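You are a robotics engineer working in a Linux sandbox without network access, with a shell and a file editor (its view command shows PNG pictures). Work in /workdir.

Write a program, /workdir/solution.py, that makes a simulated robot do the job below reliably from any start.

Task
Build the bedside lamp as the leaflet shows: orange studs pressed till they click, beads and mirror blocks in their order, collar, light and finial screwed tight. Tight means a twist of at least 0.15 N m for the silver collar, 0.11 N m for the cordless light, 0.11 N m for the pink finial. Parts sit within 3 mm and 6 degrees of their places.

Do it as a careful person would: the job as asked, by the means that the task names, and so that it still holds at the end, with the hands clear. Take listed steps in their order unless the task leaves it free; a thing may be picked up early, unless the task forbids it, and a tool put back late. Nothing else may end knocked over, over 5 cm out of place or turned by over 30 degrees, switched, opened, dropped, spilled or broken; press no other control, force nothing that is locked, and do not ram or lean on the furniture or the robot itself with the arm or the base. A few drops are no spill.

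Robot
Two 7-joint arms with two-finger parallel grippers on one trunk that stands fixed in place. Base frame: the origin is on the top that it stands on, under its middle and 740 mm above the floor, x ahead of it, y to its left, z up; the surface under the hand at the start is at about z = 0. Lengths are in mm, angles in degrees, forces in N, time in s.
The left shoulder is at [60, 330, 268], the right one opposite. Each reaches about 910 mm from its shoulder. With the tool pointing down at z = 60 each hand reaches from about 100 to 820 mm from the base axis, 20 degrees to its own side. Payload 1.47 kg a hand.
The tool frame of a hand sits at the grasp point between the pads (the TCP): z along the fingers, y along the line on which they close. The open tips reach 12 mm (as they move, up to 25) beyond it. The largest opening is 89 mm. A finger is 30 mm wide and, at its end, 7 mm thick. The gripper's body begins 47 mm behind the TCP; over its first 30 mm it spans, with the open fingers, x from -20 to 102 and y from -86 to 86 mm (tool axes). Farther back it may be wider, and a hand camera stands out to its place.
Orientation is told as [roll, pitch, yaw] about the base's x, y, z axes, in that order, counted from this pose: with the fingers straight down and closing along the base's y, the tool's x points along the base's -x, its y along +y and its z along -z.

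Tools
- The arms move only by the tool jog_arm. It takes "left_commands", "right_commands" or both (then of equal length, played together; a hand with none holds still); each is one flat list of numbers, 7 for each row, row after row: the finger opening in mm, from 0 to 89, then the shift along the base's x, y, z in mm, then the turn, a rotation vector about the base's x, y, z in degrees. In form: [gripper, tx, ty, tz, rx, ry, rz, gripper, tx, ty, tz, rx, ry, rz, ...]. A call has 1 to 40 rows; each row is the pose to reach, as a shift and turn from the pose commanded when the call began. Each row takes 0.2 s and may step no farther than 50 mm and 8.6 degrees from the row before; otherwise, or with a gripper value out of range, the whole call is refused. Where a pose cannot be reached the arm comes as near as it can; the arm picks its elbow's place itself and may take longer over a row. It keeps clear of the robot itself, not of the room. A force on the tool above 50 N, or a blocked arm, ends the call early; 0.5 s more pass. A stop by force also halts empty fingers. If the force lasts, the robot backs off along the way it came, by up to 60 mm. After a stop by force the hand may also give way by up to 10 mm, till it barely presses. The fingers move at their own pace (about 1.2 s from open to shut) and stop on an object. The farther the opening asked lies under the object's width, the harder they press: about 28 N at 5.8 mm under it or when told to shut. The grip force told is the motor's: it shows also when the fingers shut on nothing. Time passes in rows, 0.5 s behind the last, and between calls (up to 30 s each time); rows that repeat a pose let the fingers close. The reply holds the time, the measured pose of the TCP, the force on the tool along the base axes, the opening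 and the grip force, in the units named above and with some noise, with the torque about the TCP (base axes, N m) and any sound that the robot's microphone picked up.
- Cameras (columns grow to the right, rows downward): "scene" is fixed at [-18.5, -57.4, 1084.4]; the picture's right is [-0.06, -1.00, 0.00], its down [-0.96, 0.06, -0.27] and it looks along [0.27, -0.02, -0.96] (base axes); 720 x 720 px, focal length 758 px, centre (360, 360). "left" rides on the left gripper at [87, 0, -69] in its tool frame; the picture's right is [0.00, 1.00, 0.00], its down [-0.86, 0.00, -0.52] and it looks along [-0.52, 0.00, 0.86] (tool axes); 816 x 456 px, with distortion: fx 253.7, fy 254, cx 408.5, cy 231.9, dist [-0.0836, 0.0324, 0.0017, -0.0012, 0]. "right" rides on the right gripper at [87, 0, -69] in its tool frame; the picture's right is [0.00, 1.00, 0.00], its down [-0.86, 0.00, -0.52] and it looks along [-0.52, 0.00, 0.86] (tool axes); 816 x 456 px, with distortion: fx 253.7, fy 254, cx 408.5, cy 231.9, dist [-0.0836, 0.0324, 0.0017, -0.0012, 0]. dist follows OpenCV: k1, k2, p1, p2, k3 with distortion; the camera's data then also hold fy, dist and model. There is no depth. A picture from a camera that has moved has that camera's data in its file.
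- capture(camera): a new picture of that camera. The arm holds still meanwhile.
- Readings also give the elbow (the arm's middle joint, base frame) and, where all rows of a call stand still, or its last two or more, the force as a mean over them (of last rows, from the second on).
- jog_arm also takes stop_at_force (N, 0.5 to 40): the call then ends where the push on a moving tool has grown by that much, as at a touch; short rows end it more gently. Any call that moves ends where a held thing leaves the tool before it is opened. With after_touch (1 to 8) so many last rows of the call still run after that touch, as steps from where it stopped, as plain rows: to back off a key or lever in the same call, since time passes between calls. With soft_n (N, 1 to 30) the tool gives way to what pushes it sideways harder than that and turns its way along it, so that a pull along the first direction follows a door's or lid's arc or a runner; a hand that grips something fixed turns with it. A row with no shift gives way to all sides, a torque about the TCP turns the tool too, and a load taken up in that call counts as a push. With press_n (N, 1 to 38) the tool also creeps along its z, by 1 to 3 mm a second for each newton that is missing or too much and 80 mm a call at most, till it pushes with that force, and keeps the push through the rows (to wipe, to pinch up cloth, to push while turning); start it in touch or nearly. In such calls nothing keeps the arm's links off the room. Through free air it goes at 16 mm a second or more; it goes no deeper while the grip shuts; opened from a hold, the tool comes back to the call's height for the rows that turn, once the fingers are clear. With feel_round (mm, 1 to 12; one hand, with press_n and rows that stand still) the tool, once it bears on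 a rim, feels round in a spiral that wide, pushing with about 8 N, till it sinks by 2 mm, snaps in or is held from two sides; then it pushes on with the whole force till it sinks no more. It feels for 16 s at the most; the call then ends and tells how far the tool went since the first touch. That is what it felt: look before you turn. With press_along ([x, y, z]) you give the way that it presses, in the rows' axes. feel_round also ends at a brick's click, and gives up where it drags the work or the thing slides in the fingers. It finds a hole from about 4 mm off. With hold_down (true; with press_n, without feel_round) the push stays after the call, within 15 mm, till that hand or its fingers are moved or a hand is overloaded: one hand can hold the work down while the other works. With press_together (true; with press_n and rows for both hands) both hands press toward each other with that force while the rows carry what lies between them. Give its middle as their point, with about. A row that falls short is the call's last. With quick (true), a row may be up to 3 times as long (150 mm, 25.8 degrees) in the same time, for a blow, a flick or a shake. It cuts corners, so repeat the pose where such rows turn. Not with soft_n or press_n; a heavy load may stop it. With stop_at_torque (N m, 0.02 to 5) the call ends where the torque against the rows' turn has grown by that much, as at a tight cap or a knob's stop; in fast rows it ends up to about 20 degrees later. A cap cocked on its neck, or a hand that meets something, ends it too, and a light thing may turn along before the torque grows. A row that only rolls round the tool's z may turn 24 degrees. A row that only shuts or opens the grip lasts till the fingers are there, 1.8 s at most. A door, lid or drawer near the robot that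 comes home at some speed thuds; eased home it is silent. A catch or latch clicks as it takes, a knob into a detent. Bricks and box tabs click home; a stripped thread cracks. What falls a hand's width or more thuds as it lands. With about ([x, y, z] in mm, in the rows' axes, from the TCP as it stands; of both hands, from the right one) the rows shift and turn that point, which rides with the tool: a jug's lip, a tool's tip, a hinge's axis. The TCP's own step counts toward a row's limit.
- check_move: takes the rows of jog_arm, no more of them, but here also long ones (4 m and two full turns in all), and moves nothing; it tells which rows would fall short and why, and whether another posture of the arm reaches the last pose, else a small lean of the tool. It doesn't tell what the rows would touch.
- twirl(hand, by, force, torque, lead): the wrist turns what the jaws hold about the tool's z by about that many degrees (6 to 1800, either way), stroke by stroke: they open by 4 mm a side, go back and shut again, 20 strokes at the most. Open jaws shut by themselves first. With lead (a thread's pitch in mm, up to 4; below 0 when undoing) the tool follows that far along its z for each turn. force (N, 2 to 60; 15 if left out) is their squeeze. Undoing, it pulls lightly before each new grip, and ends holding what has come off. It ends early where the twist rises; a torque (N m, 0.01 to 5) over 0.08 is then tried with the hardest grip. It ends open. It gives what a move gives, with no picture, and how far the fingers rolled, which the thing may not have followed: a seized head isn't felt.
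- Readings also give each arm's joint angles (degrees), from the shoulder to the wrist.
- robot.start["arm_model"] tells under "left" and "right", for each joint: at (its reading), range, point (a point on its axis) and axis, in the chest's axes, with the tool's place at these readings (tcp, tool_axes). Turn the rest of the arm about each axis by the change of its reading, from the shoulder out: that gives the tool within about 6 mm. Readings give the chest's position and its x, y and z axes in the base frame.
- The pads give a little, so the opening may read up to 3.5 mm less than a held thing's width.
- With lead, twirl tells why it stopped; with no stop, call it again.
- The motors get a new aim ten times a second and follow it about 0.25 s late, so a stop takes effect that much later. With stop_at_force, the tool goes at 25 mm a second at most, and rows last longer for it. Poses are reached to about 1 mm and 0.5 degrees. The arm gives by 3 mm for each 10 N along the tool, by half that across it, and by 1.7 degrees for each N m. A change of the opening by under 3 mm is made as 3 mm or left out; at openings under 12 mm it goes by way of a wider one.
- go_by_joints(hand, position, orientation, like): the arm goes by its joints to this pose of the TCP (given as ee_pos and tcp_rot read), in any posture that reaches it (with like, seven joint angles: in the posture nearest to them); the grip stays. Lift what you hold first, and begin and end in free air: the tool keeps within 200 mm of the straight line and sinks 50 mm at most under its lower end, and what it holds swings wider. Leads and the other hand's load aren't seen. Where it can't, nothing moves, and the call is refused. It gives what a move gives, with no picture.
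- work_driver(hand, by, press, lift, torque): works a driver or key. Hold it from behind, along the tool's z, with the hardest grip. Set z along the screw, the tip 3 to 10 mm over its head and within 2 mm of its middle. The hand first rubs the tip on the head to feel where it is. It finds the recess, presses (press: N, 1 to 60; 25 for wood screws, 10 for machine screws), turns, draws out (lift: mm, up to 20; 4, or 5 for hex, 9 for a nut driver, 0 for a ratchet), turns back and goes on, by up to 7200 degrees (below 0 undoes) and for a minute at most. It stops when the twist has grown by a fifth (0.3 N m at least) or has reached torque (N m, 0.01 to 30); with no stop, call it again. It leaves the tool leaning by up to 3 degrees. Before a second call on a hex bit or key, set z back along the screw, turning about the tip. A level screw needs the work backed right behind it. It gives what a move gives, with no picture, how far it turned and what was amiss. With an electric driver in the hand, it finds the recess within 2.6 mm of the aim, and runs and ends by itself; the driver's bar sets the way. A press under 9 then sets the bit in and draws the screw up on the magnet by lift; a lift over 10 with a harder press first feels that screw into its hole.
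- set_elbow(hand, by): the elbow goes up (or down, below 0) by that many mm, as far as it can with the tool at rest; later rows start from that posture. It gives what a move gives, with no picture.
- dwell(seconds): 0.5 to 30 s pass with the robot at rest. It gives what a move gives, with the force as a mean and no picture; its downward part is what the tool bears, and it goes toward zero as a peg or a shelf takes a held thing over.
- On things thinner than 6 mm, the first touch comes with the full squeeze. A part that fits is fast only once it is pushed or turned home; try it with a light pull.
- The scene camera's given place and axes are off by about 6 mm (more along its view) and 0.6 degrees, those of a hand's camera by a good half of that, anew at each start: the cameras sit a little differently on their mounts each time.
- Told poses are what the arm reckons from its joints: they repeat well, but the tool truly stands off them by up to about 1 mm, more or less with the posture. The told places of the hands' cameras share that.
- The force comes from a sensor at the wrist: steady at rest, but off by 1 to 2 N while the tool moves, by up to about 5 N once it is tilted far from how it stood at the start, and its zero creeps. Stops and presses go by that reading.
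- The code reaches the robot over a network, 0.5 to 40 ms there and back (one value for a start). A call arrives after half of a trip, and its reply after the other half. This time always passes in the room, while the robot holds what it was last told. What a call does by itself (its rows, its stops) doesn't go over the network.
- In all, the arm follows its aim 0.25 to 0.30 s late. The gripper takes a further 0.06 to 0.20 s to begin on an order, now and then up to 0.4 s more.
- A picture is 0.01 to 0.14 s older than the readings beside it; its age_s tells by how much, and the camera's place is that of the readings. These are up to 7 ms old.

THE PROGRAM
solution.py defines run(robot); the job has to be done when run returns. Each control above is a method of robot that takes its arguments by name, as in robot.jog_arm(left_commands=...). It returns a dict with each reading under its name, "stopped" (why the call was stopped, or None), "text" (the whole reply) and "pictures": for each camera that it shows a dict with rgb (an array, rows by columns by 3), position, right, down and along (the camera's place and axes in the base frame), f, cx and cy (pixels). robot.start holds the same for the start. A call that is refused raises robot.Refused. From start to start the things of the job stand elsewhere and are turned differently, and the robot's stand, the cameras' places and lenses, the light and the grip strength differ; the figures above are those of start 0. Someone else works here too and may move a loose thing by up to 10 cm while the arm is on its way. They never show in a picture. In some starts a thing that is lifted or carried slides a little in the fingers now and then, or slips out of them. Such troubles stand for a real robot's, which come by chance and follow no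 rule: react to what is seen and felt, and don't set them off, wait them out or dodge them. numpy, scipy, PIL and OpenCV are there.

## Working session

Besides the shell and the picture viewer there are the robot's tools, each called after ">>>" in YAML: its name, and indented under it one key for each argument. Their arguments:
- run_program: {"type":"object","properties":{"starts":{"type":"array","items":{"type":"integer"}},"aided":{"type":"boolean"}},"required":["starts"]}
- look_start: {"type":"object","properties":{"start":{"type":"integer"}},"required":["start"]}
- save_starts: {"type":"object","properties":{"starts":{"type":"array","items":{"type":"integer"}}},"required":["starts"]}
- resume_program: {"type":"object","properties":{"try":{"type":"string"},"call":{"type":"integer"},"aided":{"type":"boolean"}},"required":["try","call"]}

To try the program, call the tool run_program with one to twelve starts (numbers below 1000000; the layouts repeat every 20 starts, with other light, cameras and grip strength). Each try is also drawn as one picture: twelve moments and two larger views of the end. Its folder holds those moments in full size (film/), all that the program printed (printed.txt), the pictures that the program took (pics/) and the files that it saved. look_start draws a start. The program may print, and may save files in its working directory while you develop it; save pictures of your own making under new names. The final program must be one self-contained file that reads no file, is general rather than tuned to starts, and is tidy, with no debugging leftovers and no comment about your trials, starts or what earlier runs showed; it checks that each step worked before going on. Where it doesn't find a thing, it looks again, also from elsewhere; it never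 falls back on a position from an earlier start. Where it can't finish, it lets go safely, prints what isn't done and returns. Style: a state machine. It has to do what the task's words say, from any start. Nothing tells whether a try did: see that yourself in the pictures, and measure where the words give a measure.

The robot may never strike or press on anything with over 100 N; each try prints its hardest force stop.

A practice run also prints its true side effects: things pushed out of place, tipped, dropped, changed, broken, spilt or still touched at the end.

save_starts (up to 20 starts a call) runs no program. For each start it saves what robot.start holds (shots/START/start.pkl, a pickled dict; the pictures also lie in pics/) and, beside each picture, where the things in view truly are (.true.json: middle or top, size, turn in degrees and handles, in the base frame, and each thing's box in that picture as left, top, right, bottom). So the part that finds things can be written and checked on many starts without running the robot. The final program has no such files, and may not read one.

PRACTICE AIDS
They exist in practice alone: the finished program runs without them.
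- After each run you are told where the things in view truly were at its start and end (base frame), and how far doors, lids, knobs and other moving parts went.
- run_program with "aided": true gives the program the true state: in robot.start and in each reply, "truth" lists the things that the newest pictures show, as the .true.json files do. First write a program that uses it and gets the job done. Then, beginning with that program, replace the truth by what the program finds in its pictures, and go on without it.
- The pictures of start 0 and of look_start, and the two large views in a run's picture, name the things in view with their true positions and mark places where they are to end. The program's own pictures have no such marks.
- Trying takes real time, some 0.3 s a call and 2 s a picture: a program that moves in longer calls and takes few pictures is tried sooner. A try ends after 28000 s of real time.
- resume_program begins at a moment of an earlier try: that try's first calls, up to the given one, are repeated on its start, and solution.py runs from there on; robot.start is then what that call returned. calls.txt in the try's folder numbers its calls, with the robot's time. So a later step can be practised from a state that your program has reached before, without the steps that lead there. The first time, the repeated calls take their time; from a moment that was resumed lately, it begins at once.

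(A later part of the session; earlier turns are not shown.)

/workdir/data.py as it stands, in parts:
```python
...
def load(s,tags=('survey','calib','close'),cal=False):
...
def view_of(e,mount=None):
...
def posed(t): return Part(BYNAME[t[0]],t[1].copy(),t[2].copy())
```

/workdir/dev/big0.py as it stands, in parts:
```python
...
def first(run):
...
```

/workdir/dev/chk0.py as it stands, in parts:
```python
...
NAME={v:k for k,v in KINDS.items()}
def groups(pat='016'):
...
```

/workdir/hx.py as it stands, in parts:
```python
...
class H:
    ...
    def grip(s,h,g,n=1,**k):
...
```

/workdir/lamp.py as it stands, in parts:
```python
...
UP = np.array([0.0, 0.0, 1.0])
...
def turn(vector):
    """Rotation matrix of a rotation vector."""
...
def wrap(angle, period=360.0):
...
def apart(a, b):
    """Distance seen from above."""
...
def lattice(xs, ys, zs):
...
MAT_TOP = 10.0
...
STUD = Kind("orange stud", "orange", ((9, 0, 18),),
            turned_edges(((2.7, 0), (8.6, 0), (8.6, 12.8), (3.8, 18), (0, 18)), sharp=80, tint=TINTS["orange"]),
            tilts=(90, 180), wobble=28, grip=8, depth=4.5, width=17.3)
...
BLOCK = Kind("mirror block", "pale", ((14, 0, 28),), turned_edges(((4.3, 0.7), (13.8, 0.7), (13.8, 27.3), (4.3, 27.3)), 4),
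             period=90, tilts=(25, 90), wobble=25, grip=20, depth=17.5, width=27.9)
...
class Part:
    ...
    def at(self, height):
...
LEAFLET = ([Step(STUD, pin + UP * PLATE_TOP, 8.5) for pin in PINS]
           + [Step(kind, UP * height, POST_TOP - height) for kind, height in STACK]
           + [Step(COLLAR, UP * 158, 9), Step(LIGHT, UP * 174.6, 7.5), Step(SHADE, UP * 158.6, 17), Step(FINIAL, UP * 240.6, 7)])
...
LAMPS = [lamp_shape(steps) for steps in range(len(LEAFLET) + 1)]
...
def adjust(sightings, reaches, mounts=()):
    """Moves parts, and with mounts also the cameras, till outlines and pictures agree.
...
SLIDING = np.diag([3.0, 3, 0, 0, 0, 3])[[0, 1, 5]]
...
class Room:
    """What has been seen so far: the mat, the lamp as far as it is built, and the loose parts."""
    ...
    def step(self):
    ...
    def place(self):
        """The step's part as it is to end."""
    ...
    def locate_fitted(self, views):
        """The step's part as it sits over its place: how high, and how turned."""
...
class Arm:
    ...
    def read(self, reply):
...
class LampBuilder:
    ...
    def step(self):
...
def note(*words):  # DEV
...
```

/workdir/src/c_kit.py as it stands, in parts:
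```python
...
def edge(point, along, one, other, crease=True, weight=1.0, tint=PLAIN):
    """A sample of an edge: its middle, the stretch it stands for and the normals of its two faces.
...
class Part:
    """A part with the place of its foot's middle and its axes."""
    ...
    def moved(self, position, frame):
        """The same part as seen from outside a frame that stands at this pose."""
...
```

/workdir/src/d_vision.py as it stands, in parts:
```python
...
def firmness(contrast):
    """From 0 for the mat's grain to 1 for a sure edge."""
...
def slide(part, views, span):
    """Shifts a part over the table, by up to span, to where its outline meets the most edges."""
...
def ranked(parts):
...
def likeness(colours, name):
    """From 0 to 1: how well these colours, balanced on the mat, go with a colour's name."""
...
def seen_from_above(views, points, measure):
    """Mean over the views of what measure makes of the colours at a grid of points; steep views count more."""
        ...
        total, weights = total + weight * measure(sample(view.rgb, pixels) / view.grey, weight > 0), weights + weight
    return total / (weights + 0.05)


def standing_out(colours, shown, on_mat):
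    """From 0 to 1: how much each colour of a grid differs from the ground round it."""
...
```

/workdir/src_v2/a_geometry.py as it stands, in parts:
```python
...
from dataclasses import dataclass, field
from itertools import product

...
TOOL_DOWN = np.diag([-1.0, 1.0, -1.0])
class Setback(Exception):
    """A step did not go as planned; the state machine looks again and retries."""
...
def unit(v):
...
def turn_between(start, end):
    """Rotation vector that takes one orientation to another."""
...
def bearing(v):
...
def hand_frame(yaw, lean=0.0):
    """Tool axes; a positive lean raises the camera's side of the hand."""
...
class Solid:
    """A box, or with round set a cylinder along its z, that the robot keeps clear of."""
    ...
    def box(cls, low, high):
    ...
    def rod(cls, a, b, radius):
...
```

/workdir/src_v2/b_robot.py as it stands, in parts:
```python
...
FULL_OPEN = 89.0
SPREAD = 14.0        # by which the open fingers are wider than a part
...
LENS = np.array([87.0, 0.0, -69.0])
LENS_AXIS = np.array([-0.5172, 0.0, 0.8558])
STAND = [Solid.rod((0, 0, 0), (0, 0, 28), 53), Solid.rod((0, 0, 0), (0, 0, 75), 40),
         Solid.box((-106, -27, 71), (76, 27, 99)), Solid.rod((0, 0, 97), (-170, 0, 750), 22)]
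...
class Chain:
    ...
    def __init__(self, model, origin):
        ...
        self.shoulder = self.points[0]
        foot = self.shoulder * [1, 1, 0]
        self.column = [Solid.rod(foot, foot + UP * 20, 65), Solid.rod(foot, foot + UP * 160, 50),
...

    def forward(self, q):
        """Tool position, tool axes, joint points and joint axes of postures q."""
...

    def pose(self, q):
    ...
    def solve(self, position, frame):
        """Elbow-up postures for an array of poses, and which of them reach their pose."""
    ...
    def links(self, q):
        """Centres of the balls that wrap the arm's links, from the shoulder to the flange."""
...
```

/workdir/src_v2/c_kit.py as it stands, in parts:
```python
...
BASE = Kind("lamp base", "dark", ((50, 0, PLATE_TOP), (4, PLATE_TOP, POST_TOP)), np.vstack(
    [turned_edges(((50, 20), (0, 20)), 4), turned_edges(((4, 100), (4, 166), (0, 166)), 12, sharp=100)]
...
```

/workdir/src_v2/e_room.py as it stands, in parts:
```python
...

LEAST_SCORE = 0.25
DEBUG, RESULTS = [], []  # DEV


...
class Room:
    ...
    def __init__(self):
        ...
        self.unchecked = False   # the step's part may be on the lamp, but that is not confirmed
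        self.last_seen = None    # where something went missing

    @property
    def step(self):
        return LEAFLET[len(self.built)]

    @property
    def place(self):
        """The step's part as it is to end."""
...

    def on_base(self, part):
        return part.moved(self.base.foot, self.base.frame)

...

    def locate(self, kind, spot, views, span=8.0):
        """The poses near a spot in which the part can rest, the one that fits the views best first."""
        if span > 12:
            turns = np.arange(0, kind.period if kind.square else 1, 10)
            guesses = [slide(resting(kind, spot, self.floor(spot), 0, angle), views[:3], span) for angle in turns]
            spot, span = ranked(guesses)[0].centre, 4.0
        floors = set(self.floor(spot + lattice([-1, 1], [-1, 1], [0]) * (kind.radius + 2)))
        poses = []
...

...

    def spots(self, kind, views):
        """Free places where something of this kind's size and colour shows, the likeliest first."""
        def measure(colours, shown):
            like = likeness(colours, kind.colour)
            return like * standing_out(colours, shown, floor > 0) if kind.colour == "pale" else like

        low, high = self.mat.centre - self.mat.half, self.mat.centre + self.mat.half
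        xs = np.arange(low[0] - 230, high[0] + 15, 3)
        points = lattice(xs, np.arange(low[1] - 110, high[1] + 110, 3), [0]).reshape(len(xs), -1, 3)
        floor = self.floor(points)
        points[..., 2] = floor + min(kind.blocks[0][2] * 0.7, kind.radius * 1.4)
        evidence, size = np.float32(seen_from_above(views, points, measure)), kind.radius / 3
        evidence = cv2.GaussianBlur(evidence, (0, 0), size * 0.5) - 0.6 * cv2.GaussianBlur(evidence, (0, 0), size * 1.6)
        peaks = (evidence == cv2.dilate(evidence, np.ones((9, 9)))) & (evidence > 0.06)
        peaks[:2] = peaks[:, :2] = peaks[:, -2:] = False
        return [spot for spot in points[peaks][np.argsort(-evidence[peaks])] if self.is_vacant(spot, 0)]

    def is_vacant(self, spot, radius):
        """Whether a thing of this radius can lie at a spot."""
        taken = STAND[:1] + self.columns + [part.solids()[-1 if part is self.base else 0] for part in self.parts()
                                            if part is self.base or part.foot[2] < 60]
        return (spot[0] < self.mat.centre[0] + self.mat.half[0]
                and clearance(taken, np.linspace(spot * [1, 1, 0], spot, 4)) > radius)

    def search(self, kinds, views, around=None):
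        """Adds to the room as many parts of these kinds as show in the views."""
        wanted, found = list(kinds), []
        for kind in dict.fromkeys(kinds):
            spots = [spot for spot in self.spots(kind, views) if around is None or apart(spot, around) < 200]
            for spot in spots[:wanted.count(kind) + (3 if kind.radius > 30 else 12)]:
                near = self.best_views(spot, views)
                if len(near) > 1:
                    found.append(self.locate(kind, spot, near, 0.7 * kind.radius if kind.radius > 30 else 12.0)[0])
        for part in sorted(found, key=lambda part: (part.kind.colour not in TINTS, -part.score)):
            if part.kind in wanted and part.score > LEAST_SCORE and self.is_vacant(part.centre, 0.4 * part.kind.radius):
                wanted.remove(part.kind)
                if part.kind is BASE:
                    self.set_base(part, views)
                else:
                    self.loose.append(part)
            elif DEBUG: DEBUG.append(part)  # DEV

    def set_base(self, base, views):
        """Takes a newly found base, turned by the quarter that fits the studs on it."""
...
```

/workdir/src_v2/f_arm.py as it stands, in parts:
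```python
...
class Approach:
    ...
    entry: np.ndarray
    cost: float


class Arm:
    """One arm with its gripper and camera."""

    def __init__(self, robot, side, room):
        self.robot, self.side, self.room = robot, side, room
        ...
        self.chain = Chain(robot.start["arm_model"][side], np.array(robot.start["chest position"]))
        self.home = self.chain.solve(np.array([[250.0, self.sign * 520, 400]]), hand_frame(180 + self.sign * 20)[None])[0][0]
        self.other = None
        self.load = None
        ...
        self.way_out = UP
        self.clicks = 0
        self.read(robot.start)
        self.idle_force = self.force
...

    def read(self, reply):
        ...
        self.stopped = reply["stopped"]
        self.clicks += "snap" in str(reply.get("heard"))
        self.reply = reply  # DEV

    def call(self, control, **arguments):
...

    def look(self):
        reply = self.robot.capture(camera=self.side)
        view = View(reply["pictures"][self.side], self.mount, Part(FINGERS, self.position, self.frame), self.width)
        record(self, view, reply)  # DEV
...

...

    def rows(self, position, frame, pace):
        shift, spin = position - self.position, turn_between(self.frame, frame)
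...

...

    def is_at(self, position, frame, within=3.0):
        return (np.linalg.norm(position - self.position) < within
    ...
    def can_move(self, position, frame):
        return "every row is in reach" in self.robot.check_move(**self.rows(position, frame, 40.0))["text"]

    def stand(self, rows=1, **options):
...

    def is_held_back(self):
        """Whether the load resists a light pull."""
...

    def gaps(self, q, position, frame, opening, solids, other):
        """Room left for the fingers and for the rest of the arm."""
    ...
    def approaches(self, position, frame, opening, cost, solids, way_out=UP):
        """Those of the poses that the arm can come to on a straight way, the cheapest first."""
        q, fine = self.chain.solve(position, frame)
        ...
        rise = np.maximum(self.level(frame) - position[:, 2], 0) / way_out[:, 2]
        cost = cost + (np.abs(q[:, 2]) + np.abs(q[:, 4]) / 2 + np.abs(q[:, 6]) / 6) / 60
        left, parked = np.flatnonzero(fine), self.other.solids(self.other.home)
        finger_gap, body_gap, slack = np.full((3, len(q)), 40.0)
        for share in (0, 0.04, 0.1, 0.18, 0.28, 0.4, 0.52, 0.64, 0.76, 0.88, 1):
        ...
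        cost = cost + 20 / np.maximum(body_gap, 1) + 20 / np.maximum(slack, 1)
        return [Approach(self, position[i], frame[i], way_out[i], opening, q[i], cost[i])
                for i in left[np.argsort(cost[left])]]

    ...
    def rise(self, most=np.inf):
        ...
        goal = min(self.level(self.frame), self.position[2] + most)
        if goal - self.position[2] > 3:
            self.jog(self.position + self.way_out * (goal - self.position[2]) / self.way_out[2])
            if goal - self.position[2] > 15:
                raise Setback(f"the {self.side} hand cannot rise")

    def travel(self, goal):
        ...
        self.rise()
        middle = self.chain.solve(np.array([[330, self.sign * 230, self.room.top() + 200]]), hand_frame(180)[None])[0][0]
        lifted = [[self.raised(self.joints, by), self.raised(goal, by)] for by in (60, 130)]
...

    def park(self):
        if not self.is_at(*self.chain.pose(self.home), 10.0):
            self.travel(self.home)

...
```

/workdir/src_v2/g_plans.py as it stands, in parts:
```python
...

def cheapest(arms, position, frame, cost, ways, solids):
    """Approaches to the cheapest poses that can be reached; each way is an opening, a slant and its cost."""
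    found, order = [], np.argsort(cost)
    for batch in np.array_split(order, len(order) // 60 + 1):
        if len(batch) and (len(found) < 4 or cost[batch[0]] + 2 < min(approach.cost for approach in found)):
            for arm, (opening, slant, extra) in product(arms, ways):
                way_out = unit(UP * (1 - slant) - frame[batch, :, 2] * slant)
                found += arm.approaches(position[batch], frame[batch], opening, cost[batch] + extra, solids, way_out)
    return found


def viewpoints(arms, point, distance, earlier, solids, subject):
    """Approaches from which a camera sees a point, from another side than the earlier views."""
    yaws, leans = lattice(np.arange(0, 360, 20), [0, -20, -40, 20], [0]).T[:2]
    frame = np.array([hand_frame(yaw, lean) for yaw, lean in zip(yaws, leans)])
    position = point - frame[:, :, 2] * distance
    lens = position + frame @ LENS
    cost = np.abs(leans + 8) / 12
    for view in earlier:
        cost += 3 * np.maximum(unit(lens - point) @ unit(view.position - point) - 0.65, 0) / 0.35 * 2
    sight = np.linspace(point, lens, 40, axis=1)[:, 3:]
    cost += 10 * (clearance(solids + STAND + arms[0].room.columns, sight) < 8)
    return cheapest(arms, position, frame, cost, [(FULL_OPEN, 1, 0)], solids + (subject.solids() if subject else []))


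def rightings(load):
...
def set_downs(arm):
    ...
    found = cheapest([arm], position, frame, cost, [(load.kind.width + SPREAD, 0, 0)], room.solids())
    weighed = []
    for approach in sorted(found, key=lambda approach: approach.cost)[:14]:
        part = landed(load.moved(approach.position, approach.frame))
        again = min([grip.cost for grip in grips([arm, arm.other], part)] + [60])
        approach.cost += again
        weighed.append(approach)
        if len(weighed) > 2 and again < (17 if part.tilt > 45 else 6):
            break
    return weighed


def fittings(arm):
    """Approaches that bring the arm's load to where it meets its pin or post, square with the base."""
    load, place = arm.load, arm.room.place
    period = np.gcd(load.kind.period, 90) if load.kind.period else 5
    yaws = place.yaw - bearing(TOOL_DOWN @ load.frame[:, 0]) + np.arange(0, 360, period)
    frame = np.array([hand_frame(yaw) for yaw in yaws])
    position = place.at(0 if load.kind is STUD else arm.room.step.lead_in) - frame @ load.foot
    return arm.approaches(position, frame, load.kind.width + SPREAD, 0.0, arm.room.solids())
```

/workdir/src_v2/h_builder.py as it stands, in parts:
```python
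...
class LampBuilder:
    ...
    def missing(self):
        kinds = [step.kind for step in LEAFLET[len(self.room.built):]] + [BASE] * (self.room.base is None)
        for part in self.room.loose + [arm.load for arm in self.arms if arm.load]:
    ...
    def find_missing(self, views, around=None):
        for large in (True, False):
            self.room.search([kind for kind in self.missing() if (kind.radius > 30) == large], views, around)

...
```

```bash
cd /workdir; python3 - <<'EOF'
p='src/d_vision.py'; s=open(p).read()
s+='''

def edginess(colours, shown):
    """From 0 to 1: how surely each place of a grid lies on an edge."""
    slopes = np.hypot(*np.gradient(np.log(colours + 0.2), axis=(0, 1)))
    return firmness(slopes.max(-1)) * cv2.erode(np.uint8(shown), np.ones((3, 3)))


def rim_fit(edges, radius, square):
    """How well a circle or a square of this radius, in cells, meets the edges round each place of a grid."""
    steps = np.arange(-int(radius * 1.5) - 3, int(radius * 1.5) + 4)
    grid, fits = lattice(steps, steps, [0]).reshape(len(steps), -1, 3), []
    for angle in range(0, 90 if square else 1, 5):
        off = np.linalg.norm(grid @ turn(UP * angle), np.inf if square else 2, axis=-1) - radius
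        rim, around = np.exp(-(off / 0.8) ** 2), np.exp(-(off / 3) ** 2)
        fits.append(cv2.filter2D(edges, -1, rim / rim.sum() - 0.8 * around / around.sum()))
    return np.max(fits, 0)
'''
s=s.replace("    return total / (weights + 0.05)","    return np.float32(total / (weights + 0.05))")
open(p,'w').write(s)

p='src/e_room.py'; s=open(p).read()
s=s.replace('''        self.last_seen = None    # where something went missing
''','''        self.last_seen = None    # where something went missing
        self.phantoms = []       # what seemed a part from afar and was none from close by
''')
s=s.replace('''    def on_base(self, part):''','''    @property
    def lamp(self):
        """The shape by which the lamp is found now."""
        return LAMPS[len(self.stack())]

    def on_base(self, part):''')
s=s.replace('''        if span > 12:
            turns = np.arange(0, kind.period if kind.square else 1, 10)
            guesses = [slide(resting(kind, spot, self.floor(spot), 0, angle), views[:3], span) for angle in turns]
            spot, span = ranked(guesses)[0].centre, 4.0
''','''        span = 4.0 if kind.large else 12.0
''').replace("def locate(self, kind, spot, views, span=8.0):","def locate(self, kind, spot, views):")
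a=s.index("    def spots(self"); b=s.index("    def is_vacant")
s=s[:a]+'''    def spots(self, kind, views):
        """Free places where a large kind's rim or a small kind's colour shows, the likeliest first."""
        def measure(colours, shown):
            like = likeness(colours, kind.colour)
            return like * standing_out(colours, shown, floor > 0) if kind.colour == "pale" else like

        low, high = self.mat.centre - self.mat.half, self.mat.centre + self.mat.half
        xs = np.arange(low[0] - 230, high[0] + 15, CELL)
        points = lattice(xs, np.arange(low[1] - 110, high[1] + 110, CELL), [0]).reshape(len(xs), -1, 3)
        floor, size, height = self.floor(points), kind.radius / CELL, kind.blocks[0][2]
        if kind.large:
            points[..., 2] = MAT_TOP + height - 1
            evidence = rim_fit(seen_from_above(views, points, edginess), size, kind.square)
        else:
            points[..., 2] = floor + min(height * 0.7, kind.radius * 1.4)
            like = seen_from_above(views, points, measure)
            evidence = cv2.GaussianBlur(like, (0, 0), size * 0.5) - 0.6 * cv2.GaussianBlur(like, (0, 0), size * 1.6)
        peaks = (evidence == cv2.dilate(evidence, np.ones((9, 9)))) & (evidence > 0.06)
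        peaks[:2] = peaks[:, :2] = peaks[:, -2:] = False
        return [spot for spot in points[peaks][np.argsort(-evidence[peaks])] if self.is_vacant(spot, 0)]

'''+s[b:]
a=s.index("    def search(self")
s=s[:a]+'''    def search(self, kinds, views, around=None):
        """Adds to the room as many parts of these kinds as show in the views."""
        wanted, found = list(kinds), []
        for kind in dict.fromkeys(kinds):
            spots = [spot for spot in self.spots(kind, views) if around is None or apart(spot, around) < 200]
            for spot in spots[:wanted.count(kind) + (2 if kind.large else 12)]:
                near = self.best_views(spot, views)
                if len(near) > 1:
                    found.append(self.locate(kind, spot, near)[0])
                    found[-1].score -= 0.1 * sum(map(found[-1].is_same, self.phantoms))
        for part in sorted(found, key=lambda part: (part.kind.colour not in TINTS, -part.score)):
            if part.kind in wanted and part.score > LEAST_SCORE and self.is_vacant(part.centre, 0.4 * part.kind.radius):
                wanted.remove(part.kind)
                if part.kind is self.lamp:
                    self.base = part
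                else:
                    self.loose.append(part)
            elif DEBUG: DEBUG.append(part)  # DEV
'''
s=s.replace("LEAST_SCORE = 0.25\n","LEAST_SCORE = 0.25\nCELL = 3.0           # of the grid on which the table is searched\n")
s=s.replace("DEBUG, RESULTS = [], []  # DEV","DEBUG = []  # DEV")
open(p,'w').write(s)
p='src/h_builder.py'; s=open(p).read()
s=s.replace("[BASE] * (self.room.base is None)","[self.room.lamp] * (self.room.base is None)").replace("(kind.radius > 30) == large","kind.large == large")
open(p,'w').write(s)
EOF
python3 build.py lib; export OMP_NUM_THREADS=1 OPENBLAS_NUM_THREADS=1; (python3 dev/sur0.py 016_start{30,27,20,21,22,23} > /tmp/a.txt 2>&1 &  python3 dev/sur0.py 016_start{31,32,33,34,37,38} > /tmp/b.txt 2>&1; wait); cat /tmp/a.txt /tmp/b.txt | cut -c1-330
```

```text
1731 lines
016_start30 18 42s base 0.63 orange stud 0.39 tilt 89/0; silver collar 0.40 tilt 0/0
016_start27 18 38s base 0.59 
016_start20 18 46s base 0.66 
016_start21 18 51s base 0.69 
016_start22 18 49s base 0.62 orange stud 0.32 tilt 89/0; orange stud 0.37 tilt 0/0; silver collar 0.49 tilt 170/0
016_start23 18 47s base 0.59 
016_start31 18 40s base 0.58 silver collar 0.41 tilt 0/0
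016_start32 18 31s base 0.63 silver collar 0.41 tilt 0/0
016_start33 18 50s base 0.65 
016_start34 18 50s base 0.60 orange stud 0.37 tilt 0/0
016_start37 18 45s base 0.71 orange stud 0.46 tilt 89/0
016_start38 18 41s base 0.63 
```

```bash
cd /workdir; cat > dev/chk1.py <<'EOF'
import sys; sys.path.insert(0,'/workdir/dev')
from chk0 import *
from dataclasses import replace
E0=BLOCK.edges
top=E0[E0[:,0,2]>26]
def w(E,f): E=E.copy(); E[:,4,1]*=f(E); return E
VAR={'all':E0,'top':top,'topouter':top[np.abs(top[:,0,:2]).max(1)>10],'low.3':w(E0,lambda E:np.where(E[:,0,2]>26,1,0.3))}
R={k:[] for k in VAR}
for g in groups():
    e=g[0]; n=e['built']; step=LEAFLET[n]
    if step.kind is not BLOCK: continue
    V=[view_of(x) for x in g]; t=[t for t in V[0].truth if t['name']=='lamp base'][0]
    yaw=posed(e['base']).yaw; yaw+=wrap(t['yaw']-yaw,90)
    p=Part(LAMPS[n],np.array([*t['centre'][:2],10.]),turn(UP*yaw)); adjust([(slide(p,V[:1],6.0),V[:1],SLIDING)],(3,2,2))
    room=Room(); room.base=p; room.built=[s.part for s in LEAFLET[:n]]
    T=[u for v in V for u in v.truth if u['name']==NAME[step.kind] and np.linalg.norm(u['centre']-room.place.at(step.kind.height/2))<8]
    if not T: continue
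    out=[]
    for k,E in VAR.items():
        BLOCK.edges=E; o=[]
        for W in (V[:1],V[:2]):
            q=room.locate_fitted(W); o+=[q.score,wrap(q.yaw-T[0]['yaw'],90),q.foot[2]-room.place.foot[2]]
        R[k].append(o); out.append('%.2f %4.1f %4.1f'%(o[0],o[1],o[4]))
    print(e['run'][-2:],n,'ask %3d'%wrap(T[0]['yaw']-t['yaw'],90),'base %.1f'%wrap(p.yaw-t['yaw'],90),' | '.join(out))
for k in R:
    a=np.abs(np.array(R[k])); print(k,'median',np.median(a,0),'max',a.max(0),'min score',a[:,[0,3]].min(0))
EOF
export OMP_NUM_THREADS=1 OPENBLAS_NUM_THREADS=1; python3 dev/chk1.py
```

```text
20 5 ask  -3 base -0.2 0.43  1.7 -0.6 | 0.45 -0.3 -1.4 | 0.52  0.3 -1.1 | 0.44 -0.4 -0.9
20 5 ask   0 base -0.2 0.57 -0.4  3.4 | 0.51  5.8  0.0 | 0.70 -0.3 -0.3 | 0.51  5.9  0.4
20 7 ask   1 base 0.1 0.50  0.7 -0.6 | 0.53  0.8  0.3 | 0.58  0.9  0.2 | 0.52  0.7 -0.1
22 5 ask  -8 base -0.2 0.51 -0.6  0.9 | 0.58 -0.3 -0.1 | 0.59 -0.5 -0.4 | 0.56 -0.5  0.5
22 5 ask   0 base -1.1 0.38 -2.0 -6.8 | 0.39 -2.5 -0.5 | 0.39 -2.6 -0.5 | 0.39 -2.4 -0.9
27 5 ask  11 base -0.1 0.59 -0.4 -0.1 | 0.70 -0.9 -0.5 | 0.78 -0.7 -0.7 | 0.66 -0.7 -0.2
27 5 ask  -1 base -1.3 0.54 -0.4 -0.1 | 0.63  0.5  0.2 | 0.61  1.1 -0.0 | 0.60  0.6  0.3
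27 7 ask   7 base -0.2 0.57  0.6  0.9 | 0.63  0.2  1.6 | 0.71 -0.1 -0.3 | 0.61  0.4  1.1
27 7 ask   3 base -0.6 0.40 -4.2 -2.2 | 0.40 -4.1 -0.5 | 0.42  0.1 -0.0 | 0.40 -4.1 -1.2
27 7 ask  -8 base -0.7 0.33  4.7  1.4 | 0.29  3.1  2.6 | 0.47  3.2  2.5 | 0.30  3.6  1.6
27 7 ask   0 base 0.0 0.26 -0.4 -0.5 | 0.14  0.2 -0.6 | 0.23  0.2 -0.6 | 0.18 -0.0 -0.3
30 5 ask   7 base -0.2 0.44 -0.4 -0.7 | 0.46 -0.1  0.4 | 0.46  0.2  0.6 | 0.44 -0.1  0.1
30 5 ask   0 base -0.5 0.54  0.8 -1.6 | 0.47  0.1 -2.0 | 0.69  0.6 -1.8 | 0.49  0.8 -2.0
30 7 ask  -1 base -0.3 0.35  7.2 -9.5 | 0.36  6.7 -3.6 | 0.42  3.2 -4.1 | 0.34 -2.1 -3.9
30 7 ask   0 base -0.4 0.52 -0.2  0.0 | 0.56 -0.0 -0.1 | 0.51 -0.1 -0.2 | 0.53 -0.1  0.0
30 9 ask  -1 base -0.2 0.34  5.6  1.8 | 0.29  6.8 -8.2 | 0.26  6.9 -8.6 | 0.30  6.5  2.7
31 5 ask   9 base -0.1 0.49 -1.5 -3.4 | 0.46 -1.3 -3.1 | 0.53 -1.3 -3.6 | 0.47 -1.5 -3.7
31 5 ask   0 base 0.1 0.43 -5.0 -5.2 | 0.37  9.5 11.3 | 0.33 -1.2  9.0 | 0.36  8.8 -6.2
32 5 ask   1 base -0.4 0.51  0.2 -4.3 | 0.57  2.3  2.3 | 0.58  0.1  1.7 | 0.55  1.2 -0.6
32 5 ask  -1 base 0.2 0.37 -4.5  9.1 | 0.31 16.3 17.7 | 0.40 -1.4 -2.7 | 0.29 15.5  9.8
32 7 ask   1 base -0.5 0.52 -4.0 -4.5 | 0.49 -3.5 -0.7 | 0.49 -4.4 -1.6 | 0.50 -3.6 -3.3
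32 7 ask  -1 base 0.5 0.37  3.9 -6.7 | 0.37  4.7  5.9 | 0.31  5.8  6.4 | 0.37  4.1  4.7
32 7 ask   3 base -0.2 0.26  7.4 -7.9 | 0.21  0.5 -8.8 | 0.33  0.5 -8.4 | 0.21  6.8 -8.0
34 5 ask   3 base 0.1 0.49  0.5  0.3 | 0.59  0.7  0.9 | 0.69  0.5  1.0 | 0.55  0.6  0.7
34 7 ask   6 base -0.1 0.56 -0.5  3.3 | 0.62 -0.6 -0.7 | 0.65 -0.7 -0.2 | 0.60 -0.6  1.6
34 7 ask   0 base 0.5 0.41  5.1  2.4 | 0.44 -1.0 -0.8 | 0.42  0.4  0.6 | 0.40  0.2  1.9
34 7 ask  -2 base 0.2 0.37 -5.4  6.2 | 0.39 -5.8 -5.4 | 0.38 -5.9 -2.0 | 0.38 -5.7 -5.5
34 7 ask  -1 base 0.5 0.32  2.1  5.2 | 0.31  0.1 -0.8 | 0.33 -6.0 -1.7 | 0.31  1.2  2.5
34 7 ask   0 base -0.5 0.51 -0.1 -0.5 | 0.66 -0.0  0.1 | 0.70  0.2  0.3 | 0.60 -0.1 -0.1
34 9 ask   0 base -0.2 0.47  0.1  0.5 | 0.50  0.2  0.4 | 0.62  0.1 -0.3 | 0.49  0.2  0.4
38 5 ask  -2 base -0.6 0.60 -0.9 -1.1 | 0.65 -0.1 -1.6 | 0.77  0.4 -1.3 | 0.64 -0.2 -1.4
all median [0.47 0.9  0.87 0.4  1.77 0.66] max [0.6  7.36 5.17 0.52 9.53 1.88] min score [0.26 0.23]
top median [0.46 0.77 0.74 0.43 0.84 0.78] max [ 0.7  16.31  2.98  0.6  17.75  1.92] min score [0.14 0.12]
topouter median [0.51 0.64 0.71 0.41 1.05 0.74] max [0.78 6.9  2.98 0.65 8.95 1.91] min score [0.23 0.19]
low.3 median [0.47 0.78 0.76 0.42 1.22 0.8 ] max [ 0.66 15.51  4.34  0.56  9.76  1.92] min score [0.18 0.15]
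```

```bash
cd /workdir; cat > /tmp/y.py <<'EOF'
import sys; sys.path.insert(0,'/workdir')
from data import *
for run in ('016_start34','015_start7'):
    f=open('/workdir/runs/%s/views.pks'%run,'rb'); last=None
    while True:
        try: e=pickle.load(f)
        except EOFError: break
        T=e['truth']; b=[t for t in T if t['name']=='lamp base']
        if not b or e['built']<9: continue
        b=b[0]; s=[(t['name'].split()[-1],round(t['foot_top_z'][0]),int(wrap(t['yaw']-b['yaw'],90)) if t['name'] in('mirror block',) else int(wrap(t['yaw']-b['yaw']))) for t in sorted(T,key=lambda t:t['centre'][2]) if apart(t['centre'],b['centre'])<5 and t is not b and t['foot_top_z'][0]>40]
        if s!=last and len(s)>3: print(run,e['built'],e['tag'],b['yaw'],s)
        last=s
EOF
python3 /tmp/y.py | cut -c1-260
```

```text
016_start34 9 look_from 156.0 [('block', 45, 4), ('bead', 73, 106), ('block', 86, 0), ('bead', 114, 150)]
016_start34 9 carry 156.0 [('block', 45, 4), ('bead', 73, 106), ('block', 86, 0), ('bead', 114, 150), ('block', 206, -1)]
016_start34 9 check 156.0 [('block', 45, 3), ('bead', 73, 106), ('block', 86, 0), ('bead', 114, 150), ('block', 127, 0)]
016_start34 10 carry 156.0 [('block', 45, 3), ('bead', 73, 106), ('block', 86, 0), ('bead', 114, 150), ('block', 127, 0), ('bead', 207, -37)]
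016_start34 10 check 156.0 [('block', 45, 4), ('bead', 73, 106), ('block', 86, 1), ('bead', 114, 150), ('block', 127, 0), ('bead', 155, -33)]
016_start34 11 carry 156.0 [('block', 45, 4), ('bead', 73, 106), ('block', 86, 1), ('bead', 114, 150), ('block', 127, 0), ('bead', 155, -33), ('collar', 207, 7)]
016_start34 11 check 159.0 [('block', 45, 4), ('bead', 73, 106), ('block', 86, 1), ('bead', 114, 151), ('block', 127, 1), ('bead', 155, -32), ('collar', 168, -19)]
016_start34 12 carry 159.0 [('block', 45, 4), ('bead', 73, 106), ('block', 86, 1), ('bead', 114, 151), ('block', 127, 1), ('bead', 155, -32), ('collar', 168, -19), ('light', 222, -93)]
016_start34 12 check 160.0 [('block', 45, 3), ('bead', 73, 106), ('block', 86, 0), ('bead', 114, 150), ('block', 127, 0), ('bead', 155, -33), ('collar', 168, -23), ('light', 185, -92)]
016_start34 12 look_from 163.0 [('block', 45, 4), ('bead', 73, 106), ('block', 86, 1), ('bead', 114, 151), ('block', 127, 1), ('bead', 155, -32), ('collar', 168, -23), ('light', 185, -93)]
016_start34 12 look_from 163.0 [('block', 45, 4), ('bead', 73, 106), ('block', 86, 1), ('bead', 114, 151), ('block', 127, 1), ('bead', 155, -32), ('collar', 168, -23), ('light', 185, -97)]
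015_start7 9 look_from -56.0 [('block', 45, -9), ('bead', 73, -25), ('block', 86, -5), ('bead', 114, -114)]
015_start7 9 carry -56.0 [('block', 45, -9), ('bead', 73, -25), ('block', 86, -5), ('bead', 114, -114), ('block', 206, -1)]
015_start7 9 check -56.0 [('block', 45, -9), ('bead', 73, -25), ('block', 86, -5), ('bead', 114, -114), ('block', 127, 0)]
015_start7 10 carry -56.0 [('block', 45, -9), ('bead', 73, -25), ('block', 86, -5), ('bead', 114, -114), ('block', 127, 0), ('bead', 207, -59)]
015_start7 10 check -56.0 [('block', 45, -9), ('bead', 73, -25), ('block', 86, -5), ('bead', 114, -114), ('block', 127, 0), ('bead', 155, -58)]
015_start7 11 carry -56.0 [('block', 45, -9), ('bead', 73, -25), ('block', 86, -5), ('bead', 114, -114), ('block', 127, 0), ('bead', 155, -58), ('collar', 207, -38)]
015_start7 11 screw -56.0 [('block', 45, -8), ('bead', 73, -25), ('block', 86, -5), ('bead', 114, -114), ('block', 127, 0), ('bead', 155, -57), ('collar', 172, -48)]
015_start7 11 check -56.0 [('block', 45, -8), ('bead', 73, -25), ('block', 86, -5), ('bead', 114, -114), ('block', 127, 0), ('bead', 155, -57), ('collar', 168, -70)]
015_start7 12 carry -56.0 [('block', 45, -8), ('bead', 73, -25), ('block', 86, -5), ('bead', 114, -114), ('block', 127, 0), ('bead', 155, -57), ('collar', 168, -70), ('light', 222, 81)]
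015_start7 12 screw -55.0 [('block', 45, -9), ('bead', 73, -25), ('block', 86, -6), ('bead', 114, -115), ('block', 127, -1), ('bead', 155, -58), ('collar', 168, -71), ('light', 189, 79)]
015_start7 12 check -56.0 [('block', 45, -8), ('bead', 73, -24), ('block', 86, -5), ('bead', 114, -114), ('block', 127, 0), ('bead', 155, -57), ('collar', 168, -75), ('light', 185, 83)]
015_start7 13 carry -56.0 [('block', 45, -8), ('bead', 73, -24), ('block', 86, -5), ('bead', 114, -114), ('block', 127, 0), ('bead', 155, -57), ('collar', 168, -75), ('light', 185, 83), ('shade', 287, -29)]
015_start7 13 carry -56.0 [('block', 45, -8), ('bead', 73, -24), ('block', 86, -5), ('bead', 114, -114), ('block', 127, 0), ('bead', 155, -57), ('collar', 168, -75), ('light', 185, 83), ('shade', 215, -29)]
015_start7 13 check -56.0 [('block', 45, -8), ('bead', 73, -24), ('block', 86, -5), ('bead', 114, -114), ('block', 127, 0), ('bead', 155, -57), ('collar', 168, -75), ('shade', 169, -28), ('light', 185, 83)]
015_start7 14 carry -56.0 [('block', 45, -8), ('bead', 73, -24), ('block', 86, -5), ('bead', 114, -114), ('block', 127, 0), ('bead', 155, -57), ('collar', 168, -75), ('shade', 169, -28), ('light', 185, 83), ('finial', 287, 125)]
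```

```bash
cd /workdir; grep -ho "\(snap\|pop\|thud\|crack\|click\)[a-z, ;]*" runs/01[56]*/trace.txt | sed 's/ *$//' | sort | uniq -c; grep -h "pop" runs/016*/trace.txt | sed -E 's/the force on the tool changed by as much.*lin[e ]/FORCE/; s/the commanded pose.* (snap|pop)/\1/; s/\((left|right) hand\)//' | cut -c1-200; grep -h "feel_round" runs/01[56]*/trace.txt | sed -E 's/.*\((left|right) hand\): //' | cut -c1-60 | sort | uniq -c | sort -rn | head
```

```text
      2 click
     17 pop
     76 snap
      . r jog_a {'stop_at_force': 10} [333.5  21.6  57.1] [   0    0 -165] F [-5 -6 26] w 16.3   pop 
      . r jog_a {'press_n': 38} [334.1  21.8  57.2] [   0    0 -165] F [-11 -12  42] w 16.3   pop 
      . r jog_a  [410.5 -79.3  57.2] [   0    0 -105] F [0 0 0] w 30.8   pop 
      . r jog_a  [366.1 -23.7  58.9] [   0    2 -149] F [0 0 0] w 30.7   pop 
      . l jog_a {'stop_at_force': 10} [329.8  87.1  57.5] [   0    0 -165] F [-6  9 22] w 16.3   pop 
      . l jog_a {'press_n': 38} [317.1  57.6  57.2] [0 0 0] F [-14  17  42] w 16.7   pop 
      . r jog_a {'press_n': 38} [314.8  58.8  57.2] [0 0 0] F [ -8 -18  38] w 16.5   pop 
      . r jog_a {'press_n': 38} [316.3  58.8  57.5] [0 0 0] F [-10 -15  39] w 16.5   pop 
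      . l jog_a  [352.1  66.9  57.2] [ 0  0 15] F [0 0 0] w 30.9   pop 
      . l jog_a  [403.4 167.5  57.1] [   0    0 -180] F [0 0 0] w 30.8   pop 
      . l jog_a  [414.8  96.2  58. ] [   0    0 -150] F [0 0 0] w 30.8   pop 
      . l jog_a  [489.7 105.   58.1] [  0   0 105] F [0 0 0] w 30.8   pop 
      . r jog_a {'press_n': 38} [265.5 105.9  57.4] [   0    0 -150] F [ -1 -12  35] w 17.5   pop 
      . l jog_a  [271.4 102.1  57.1] [  0   0 135] F [0 0 0] w 30.8   pop 
      . r jog_a {'press_n': 34} [394.8  74.9  57.5] [  0   0 180] F [-12 -10  35] w 16.5   pop 
      . r jog_a  [394.1  75.9  59.1] [  0   0 180] F [-1  0  0] w 30.7   pop 
      . r jog_a {'press_n': 38} [ 324.3 -134.7   59.1] [   0    0 -165] F [0 0 1] w 16.4  row 5 : the force on the tool passed its limit at 50 N (the readings are from after the stop); the commande po
     58 it sank and bears again, or is held from two sides; the comm
      1       . r jog_a {'press_n': 8, 'feel_round': 4} [446.2 139.6
      1       . r jog_a {'press_n': 8, 'feel_round': 4} [445.7 138.5
      1       . r jog_a {'press_n': 8, 'feel_round': 4} [445.5 138. 
      1       . r jog_a {'press_n': 8, 'feel_round': 4} [444.7 140.3
      1       . r jog_a {'press_n': 8, 'feel_round': 4} [439.7 138.7
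      1       . r jog_a {'press_n': 8, 'feel_round': 4} [422.5  98.2
      1       . r jog_a {'press_n': 8, 'feel_round': 4} [396.3 -31.4
      1       . r jog_a {'press_n': 8, 'feel_round': 4} [395.3 -53.4
      1       . r jog_a {'press_n': 8, 'feel_round': 4} [391.8 -53.6
```

```bash
cd /workdir; grep -h "click" runs/01[56]*/trace.txt | cut -c1-400; grep -h "feel_round.: [34]}" runs/016*/trace.txt | grep -v "it sank" | cut -c1-220 | head -20; grep -h "press_n': 34, 'feel_round" runs/016*/trace.txt | sed -E 's/row 5.*measured one/SANK/; s/^ *\. . jog_a \{[^}]*\}//' | cut -c1-200
```

```text
SETBACK the stud did not click
SETBACK the stud did not click
      . l jog_a {'press_n': 8, 'feel_round': 4} [394.8 -53.  131.8] [  1   0 135] F [0 1 0] w 28.0    [' [-3.9, 4.4, -71.8]']
      . r jog_a {'press_n': 8, 'feel_round': 4} [395.3 -53.4 131.9] [   0    1 -140] F [0 0 0] w 32.3    [' [-0.7, 0.9, -59.4]']
      . r jog_a {'press_n': 8, 'feel_round': 4} [396.3 -31.4 131.4] [   0    0 -136] F [1 0 0] w 32.8    
      . l jog_a {'press_n': 8, 'feel_round': 4} [379.3  78.8 132.3] [  0   0 141] F [ 0 -1  1] w 30.4    [' [-2.7, 0.7, -71.2]']
      . l jog_a {'press_n': 8, 'feel_round': 4} [379.1  79.  132.4] [  0   0 127] F [0 0 0] w 28.1    [' [-2.3, 2.8, -73.6]']
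      . r jog_a {'press_n': 8, 'feel_round': 4} [379.1  78.1 131.9] [   0    0 -135] F [0 0 0] w 31.5    
      . l jog_a {'press_n': 8, 'feel_round': 4} [380.   77.3 142.2] [   2    0 -150] F [ 4 -8  8] w 28.1    [' [-2.6, 0.8, 1.1]']
      . l jog_a {'press_n': 8, 'feel_round': 4} [269.2  37.8 131.6] [  0   0 126] F [0 0 0] w 32.4    [' [-3.0, 2.8, -71.6]']
      . r jog_a {'press_n': 8, 'feel_round': 4} [269.8  35.9 131.4] [   0    0 -109] F [0 1 0] w 28.1    [' [-0.3, -1.3, -60.5]']
      . l jog_a {'press_n': 8, 'feel_round': 4} [269.7  36.6 131.7] [ 0  0 95] F [0 0 0] w 32.4    [' [-0.8, -0.6, -59.8]']
      . r jog_a {'press_n': 8, 'feel_round': 4} [269.6  36.1 132.6] [   0    0 -109] F [0 1 0] w 28.1    [' [-0.9, -0.9, -59.7]']
      . l jog_a {'press_n': 8, 'feel_round': 4} [314.8  32.6 132.1] [  0   0 133] F [0 0 0] w 31.6    [' [-2.0, 2.0, -71.1]']
      . r jog_a {'press_n': 8, 'feel_round': 4} [314.6  31.2 132.3] [  0   0 -90] F [0 0 0] w 27.9    [' [-1.4, -1.3, -59.5]']
      . r jog_a {'press_n': 8, 'feel_round': 4} [446.2 139.6 131.3] [   0    0 -128] F [-1 -1 -1] w 30.8    [' [0.5, -1.0, -59.6]']
      . l jog_a {'press_n': 8, 'feel_round': 4} [445.8 139.2 132.7] [   0    0 -170] F [0 0 0] w 28.1    
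      . r jog_a {'press_n': 8, 'feel_round': 4} [439.7 138.7 132.6] [   0    0 -170] F [-1 -1 -1] w 28.1    [' [-1.0, -1.1, -70.8]']
      . r jog_a {'press_n': 8, 'feel_round': 4} [444.7 140.3 141.3] [   0    1 -170] F [  7 -11   8] w 28.1    [' [-1.3, 1.4, 0.1]']
      . r jog_a {'press_n': 8, 'feel_round': 4} [445.5 138.  141.3] [  -1    1 -167] F [5 4 4] w 28.1    [' [0.7, -2.3, -0.1]']
      . r jog_a {'press_n': 8, 'feel_round': 4} [445.7 138.5 167.9] [   0    2 -129] F [ 5 -8  8] w 30.4    [' [-1.2, 1.0, -0.4]']
      . l jog_a {'press_n': 8, 'feel_round': 4} [422.8  99.  132.9] [  0   0 156] F [ 0  1 -1] w 28.1    [' [-2.6, 2.2, -71.1]']
 [391.7  -0.5  59.8] [  0   0 120] F [1 0 0] w 16.3  SANK snap [' [-2.2, 0.5, -9.5]']
 [341.1 -52.4  58.7] [  0   0 154] F [ 1  1 -2] w 16.3  SANK snap [' [-2.0, 0.8, -11.0]']
 [452.6 -19.8  60. ] [  0   1 -15] F [ 1  1 -2] w 16.3  SANK snap [' [-2.0, 2.8, -9.2]']
 [364.7 -25.   61.2] [   0    2 -149] F [0 0 0] w 16.5  SANK  [' [-0.4, -0.7, -0.7]']
 [328.   87.5  57.7] [ -1   1 144] F [-1  0  1] w 17.7  SANK  [' [-0.1, -0.5, -4.2]']
 [429.8  68.5  58.2] [  0   0 131] F [0 0 1] w 16.3  SANK snap [' [-0.8, -2.1, -9.1]']
 [246.9  82.7  57. ] [ 0  0 90] F [-2  2  4] w 16.7  SANK  [' [0.6, 2.0, -12.0]']
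 [273.7  -2.6  57. ] [ 0 -1  2] F [1 0 1] w 16.3  SANK snap [' [-3.6, -0.5, -12.6]']
 [349.7  -6.   59.7] [  1   0 -72] F [0 0 0] w 16.7  SANK snap [' [-1.0, -0.2, -1.8]']
 [440.6  51.2  58.9] [  0   1 -94] F [-1  1 -1] w 17.5  SANK snap [' [-1.3, -0.9, -9.5]']
 [470.9 117.3  57.9] [ 0 -2 45] F [-1  2  1] w 16.3  SANK snap [' [-0.7, 0.3, -4.2]']
 [460.1  97.3  57.8] [ 0  0 94] F [ 0 -1  1] w 17.5  SANK snap [' [-1.8, 1.2, -11.4]']
 [391.2  74.   62.1] [  0   0 179] F [-1 -1  1] w 16.8  SANK  [' [-1.9, 1.0, -7.9]']
 [385.2 -49.9  58.6] [ 0  1 79] F [ 0 -1 -1] w 18.0  SANK snap [' [0.2, 2.6, -10.7]']
 [312.9 -61.4  58.2] [  0   2 118] F [1 0 0] w 17.1  SANK snap [' [-0.6, 0.5, -3.3]']
 [ 389.8 -138.4   67. ] [   0    1 -175] F [ 3 -2  6] w 16.7    [' [-7.7, -8.2, -3.1]']
 [ 395.6 -141.7   63.3] [   0    0 -176] F [ 1 -2 -1] w 16.7    [' [-4.9, -11.8, -5.2]']
```

```bash
cd /workdir; python3 - <<'EOF'
p='src/b_robot.py'; s=open(p).read()
s=s.replace('LENS_AXIS = np.array([-0.5172, 0.0, 0.8558])\n','GIVE = np.array([0.15, 0.15, 0.3])   # mm for each newton, with the tool pointing down\n')
old=s[s.index("        foot = self.shoulder * [1, 1, 0]"):s.index("    def forward")]
s=s.replace(old,'''        self.foot = foot = self.shoulder * [1, 1, 0]
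        self.column = [Solid.rod(foot, foot + UP * 90, 68), Solid.rod(foot, self.shoulder + UP * 45, 58),
                       Solid.box(foot + [-105, -30, 0], foot + [0, 30, 70])]

''')
open(p,'w').write(s)

p='src/e_room.py'; s=open(p).read()
s=s.replace('''        self.phantoms = []''','''        self.clicks = 0          # heard of the step's stud, less the pops with which it came off again
        self.phantoms = []''')
open(p,'w').write(s)

p='src/f_arm.py'; s=open(p).read()
s=s.replace('''    cost: float


class Arm:''','''    cost: float

    def is_like(self, other):
        return self.arm is other.arm and np.abs(self.entry - other.entry).max() < 25


class Arm:''')
s=s.replace('''        self.home = self.chain.solve(np.array([[250.0, self.sign * 520, 400]]), hand_frame(180 + self.sign * 20)[None])[0][0]
''','''        self.home = self.posture([230, self.sign * 630, 430], 180 + self.sign * 50)
''')
s=s.replace('''        self.clicks = 0
        self.read''','''        self.chance, self.variety = np.random.default_rng(0), 0.0
        self.read''')
s=s.replace('''        self.clicks += "snap" in str(reply.get("heard"))
        self.reply = reply  # DEV
''','''        self.listen(reply)
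        self.reply = reply  # DEV

    def listen(self, reply):
        heard = str(reply.get("heard"))
        self.room.clicks = max(self.room.clicks + heard.count("snap") - heard.count("pop"), 0)
''')
s=s.replace('''    def look(self):
        reply = self.robot.capture(camera=self.side)
''','''    @property
    def push(self):
        """The force on the tool, less what the sensor reads in free air."""
        return self.force - self.idle_force

    def look(self):
        reply = self.robot.capture(camera=self.side)
        self.listen(reply)
''')
a=s.index("    def rows(self"); b=s.index("    def is_at(")
s=s[:a]+'''    def rows(self, shift, spin, pace):
        count = int(np.ceil(max(np.linalg.norm(shift) / pace, np.linalg.norm(spin) / 8, 1)))
        shares = np.r_[np.linspace(0, 1, min(count, 39) + 1)[1:], 1][:, None]
        rows = np.c_[np.full(len(shares), self.opening), shares * shift, shares * spin]
        return {self.side + "_commands": rows.ravel().tolist()}

    def nudge(self, shift, spin=(0, 0, 0), pace=4.0, **options):
        """Moves the pose that the motors aim at."""
        self.call("jog_arm", **self.rows(shift, spin, pace), **options)

    def jog(self, position, frame=None, pace=40.0, **options):
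        spin = turn_between(self.frame, self.frame if frame is None else frame)
        self.nudge(position - self.position, spin, pace, **options)

'''+s[b:]
s=s.replace('''        return "every row is in reach" in self.robot.check_move(**self.rows(position, frame, 40.0))["text"]
''','''        rows = self.rows(position - self.position, turn_between(self.frame, frame), 40.0)
        return "every row is in reach" in self.robot.check_move(**rows)["text"]
''')
a=s.index("    def is_held_back"); b=s.index("    def gaps(")
s=s[:a]+'''    # Moves in touch

    def relax(self):
        """Gives way to what pushes on the tool, till it is nearly free."""
        for _ in range(6):
            if np.abs(self.push * GIVE).max() > 0.55:
                self.nudge(self.push * GIVE)

    def feel_down(self, push, spiral):
        """Feels round on a rim for the way in, and pushes on till the load sinks no more."""
        self.stand(5, press_n=push, feel_round=spiral)
        self.relax()

    def press_for_click(self, most):
        """Pushes down step by step, giving way sideways, till a click or that force; then lets off."""
        way = np.zeros(3)
        while not self.room.clicks and self.push[2] < most and way[2] > -1.5 * most * GIVE[2]:
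            shift = np.round(self.push * GIVE * [1, 1, 0] - UP * 2)
            self.nudge(shift)
            if self.stopped:
                return
            way += shift
        self.nudge(-way)

    def is_held_back(self):
        """Whether the load resists a light pull."""
        self.nudge(UP * 5, pace=1.0, stop_at_force=4)
        self.stand(3)
        pull = -self.push[2]
        note('    pull %.1f' % pull, self.stopped)  # DEV
        self.relax()
        return pull > 2

    # Keeping clear

    def posture(self, position, yaw):
        return self.chain.solve(np.array([position], float), hand_frame(yaw)[None])[0][0]

    def solids(self, q):
        """This arm in a posture, with the room that the robot wants between it and the other one."""
        chain, balls = self.chain, self.chain.links(q[None])[0]
        position, frame = chain.pose(q)
        waist = chain.foot + UP * 160
        rods = ((chain.foot, waist, 100), (waist, chain.shoulder + UP * 90, 135), (chain.shoulder, balls[3], 125),
                (balls[3], balls[8], 125), (balls[8], position + frame[:, 2] * 50, 150))
        return [Solid.rod(*rod) for rod in rods]

'''+s[b:]
s=s.replace('''        cost = cost + (np.abs(q[:, 2]) + np.abs(q[:, 4]) / 2 + np.abs(q[:, 6]) / 6) / 60
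''','''        cost = cost + (np.abs(q[:, 2]) + np.abs(q[:, 4]) / 2 + np.abs(q[:, 6]) / 6) / 60
        cost += 0.6 * self.is_parked + self.chance.uniform(0, self.variety, len(q))
''')
s=s.replace('''        """Those of the poses that the arm can come to on a straight way, the cheapest first."""''','''        """Those of the poses that the arm can come to on a straight way."""''')
s=s.replace('''        return [Approach(self, position[i], frame[i], way_out[i], opening, q[i], cost[i])
                for i in left[np.argsort(cost[left])]]''','''        return [Approach(self, position[i], frame[i], way_out[i], opening, q[i], cost[i]) for i in left]''')
s=s.replace('''        if goal - self.position[2] > 3:
            self.jog(self.position + self.way_out * (goal - self.position[2]) / self.way_out[2])
            if goal - self.position[2] > 15:
                raise Setback(f"the {self.side} hand cannot rise")
''','''        for way, short in ((self.way_out, 3), (UP, 15)):
            if goal - self.position[2] > short:
                self.jog(self.position + way * (goal - self.position[2]) / way[2])
        if goal - self.position[2] > 15:
            raise Setback(f"the {self.side} hand cannot rise")
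''')
s=s.replace('''self.chain.solve(np.array([[330, self.sign * 230, self.room.top() + 200]]), hand_frame(180)[None])[0][0]''','''self.posture([330, self.sign * 230, self.room.top() + 200], 180)''')
s=s.replace('''    def park(self):
        if not self.is_at(*self.chain.pose(self.home), 10.0):
''','''    @property
    def is_parked(self):
        return self.is_at(*self.chain.pose(self.home), 10.0)

    def park(self):
        if not self.is_parked:
''')
open(p,'w').write(s)

p='src/g_plans.py'; s=open(p).read()
a=s.index("def cheapest"); b=s.index("def viewpoints")
s=s[:a]+'''def cheapest(arms, position, frame, cost, ways, solids):
    """Yields approaches to the poses that can be reached, the cheapest first.

    Each way is an opening, a slant (0 from above, 1 along the fingers) and what it costs.
    """
    found, order = [], np.argsort(cost)
    for start in range(0, len(order), 60):
        batch = order[start:start + 60]
        while found and found[0].cost < cost[batch[0]] + 2:
            yield found.pop(0)
        for arm, (opening, slant, extra) in product(arms, ways):
            way_out = unit(UP * (1 - slant) - frame[batch, :, 2] * slant)
            found += arm.approaches(position[batch], frame[batch], opening, cost[batch] + extra, solids, way_out)
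        found.sort(key=lambda approach: approach.cost)
    yield from found


def upright_poses(arms, position, yaws, opening, cost=0.0):
    """Approaches with the fingers straight down."""
    frame = np.array([hand_frame(yaw) for yaw in yaws])
    return cheapest(arms, np.broadcast_to(position, (len(yaws), 3)), frame, cost + np.zeros(len(yaws)),
                    [(opening, 0, 0)], arms[0].room.solids())


'''+s[b:]
s=s.replace('''    return cheapest(arms, position, frame, cost, [(FULL_OPEN, 1, 0)], solids + (subject.solids() if subject else []))''','''    yield from cheapest(arms, position, frame, cost, [(FULL_OPEN, 1, 0)], solids + (subject.solids() if subject else []))''')
a=s.index("    weighed = []"); 
s=s[:a]+'''    weighed = []
    for approach in islice(found, 14):
        part = landed(load.moved(approach.position, approach.frame))
        again = next((grip.cost for grip in grips([arm, arm.other], part)), 60)
        approach.cost += again
        weighed.append(approach)
        if len(weighed) > 2 and again < (17 if part.tilt > 45 else 6):
            break
    return chain(sorted(weighed, key=lambda approach: approach.cost), found)


def fittings(arm):
    """Approaches that bring the arm's load to where it meets its pin or post, square with the base."""
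    load, place = arm.load, arm.room.place
    period = np.gcd(load.kind.period, 90) if load.kind.period else 5
    yaws = place.yaw - bearing(TOOL_DOWN @ load.frame[:, 0]) + np.arange(0, 360, period)
    foot = place.at(0 if load.kind is STUD else arm.room.step.lead_in)
    return upright_poses([arm], [foot - hand_frame(yaw) @ load.foot for yaw in yaws], yaws, load.kind.width + SPREAD)
'''
open(p,'w').write(s)
p='src/a_geometry.py'; s=open(p).read()
s=s.replace("from itertools import product","from itertools import chain, islice, product")
open(p,'w').write(s)
EOF
grep -n "chain" src/f_arm.py | grep -v "self.chain" 
```

```text
166:        position, frame = chain.pose(q)
167:        waist = chain.foot + UP * 160
168:        rods = ((chain.foot, waist, 100), (waist, chain.shoulder + UP * 90, 135), (chain.shoulder, balls[3], 125),
```

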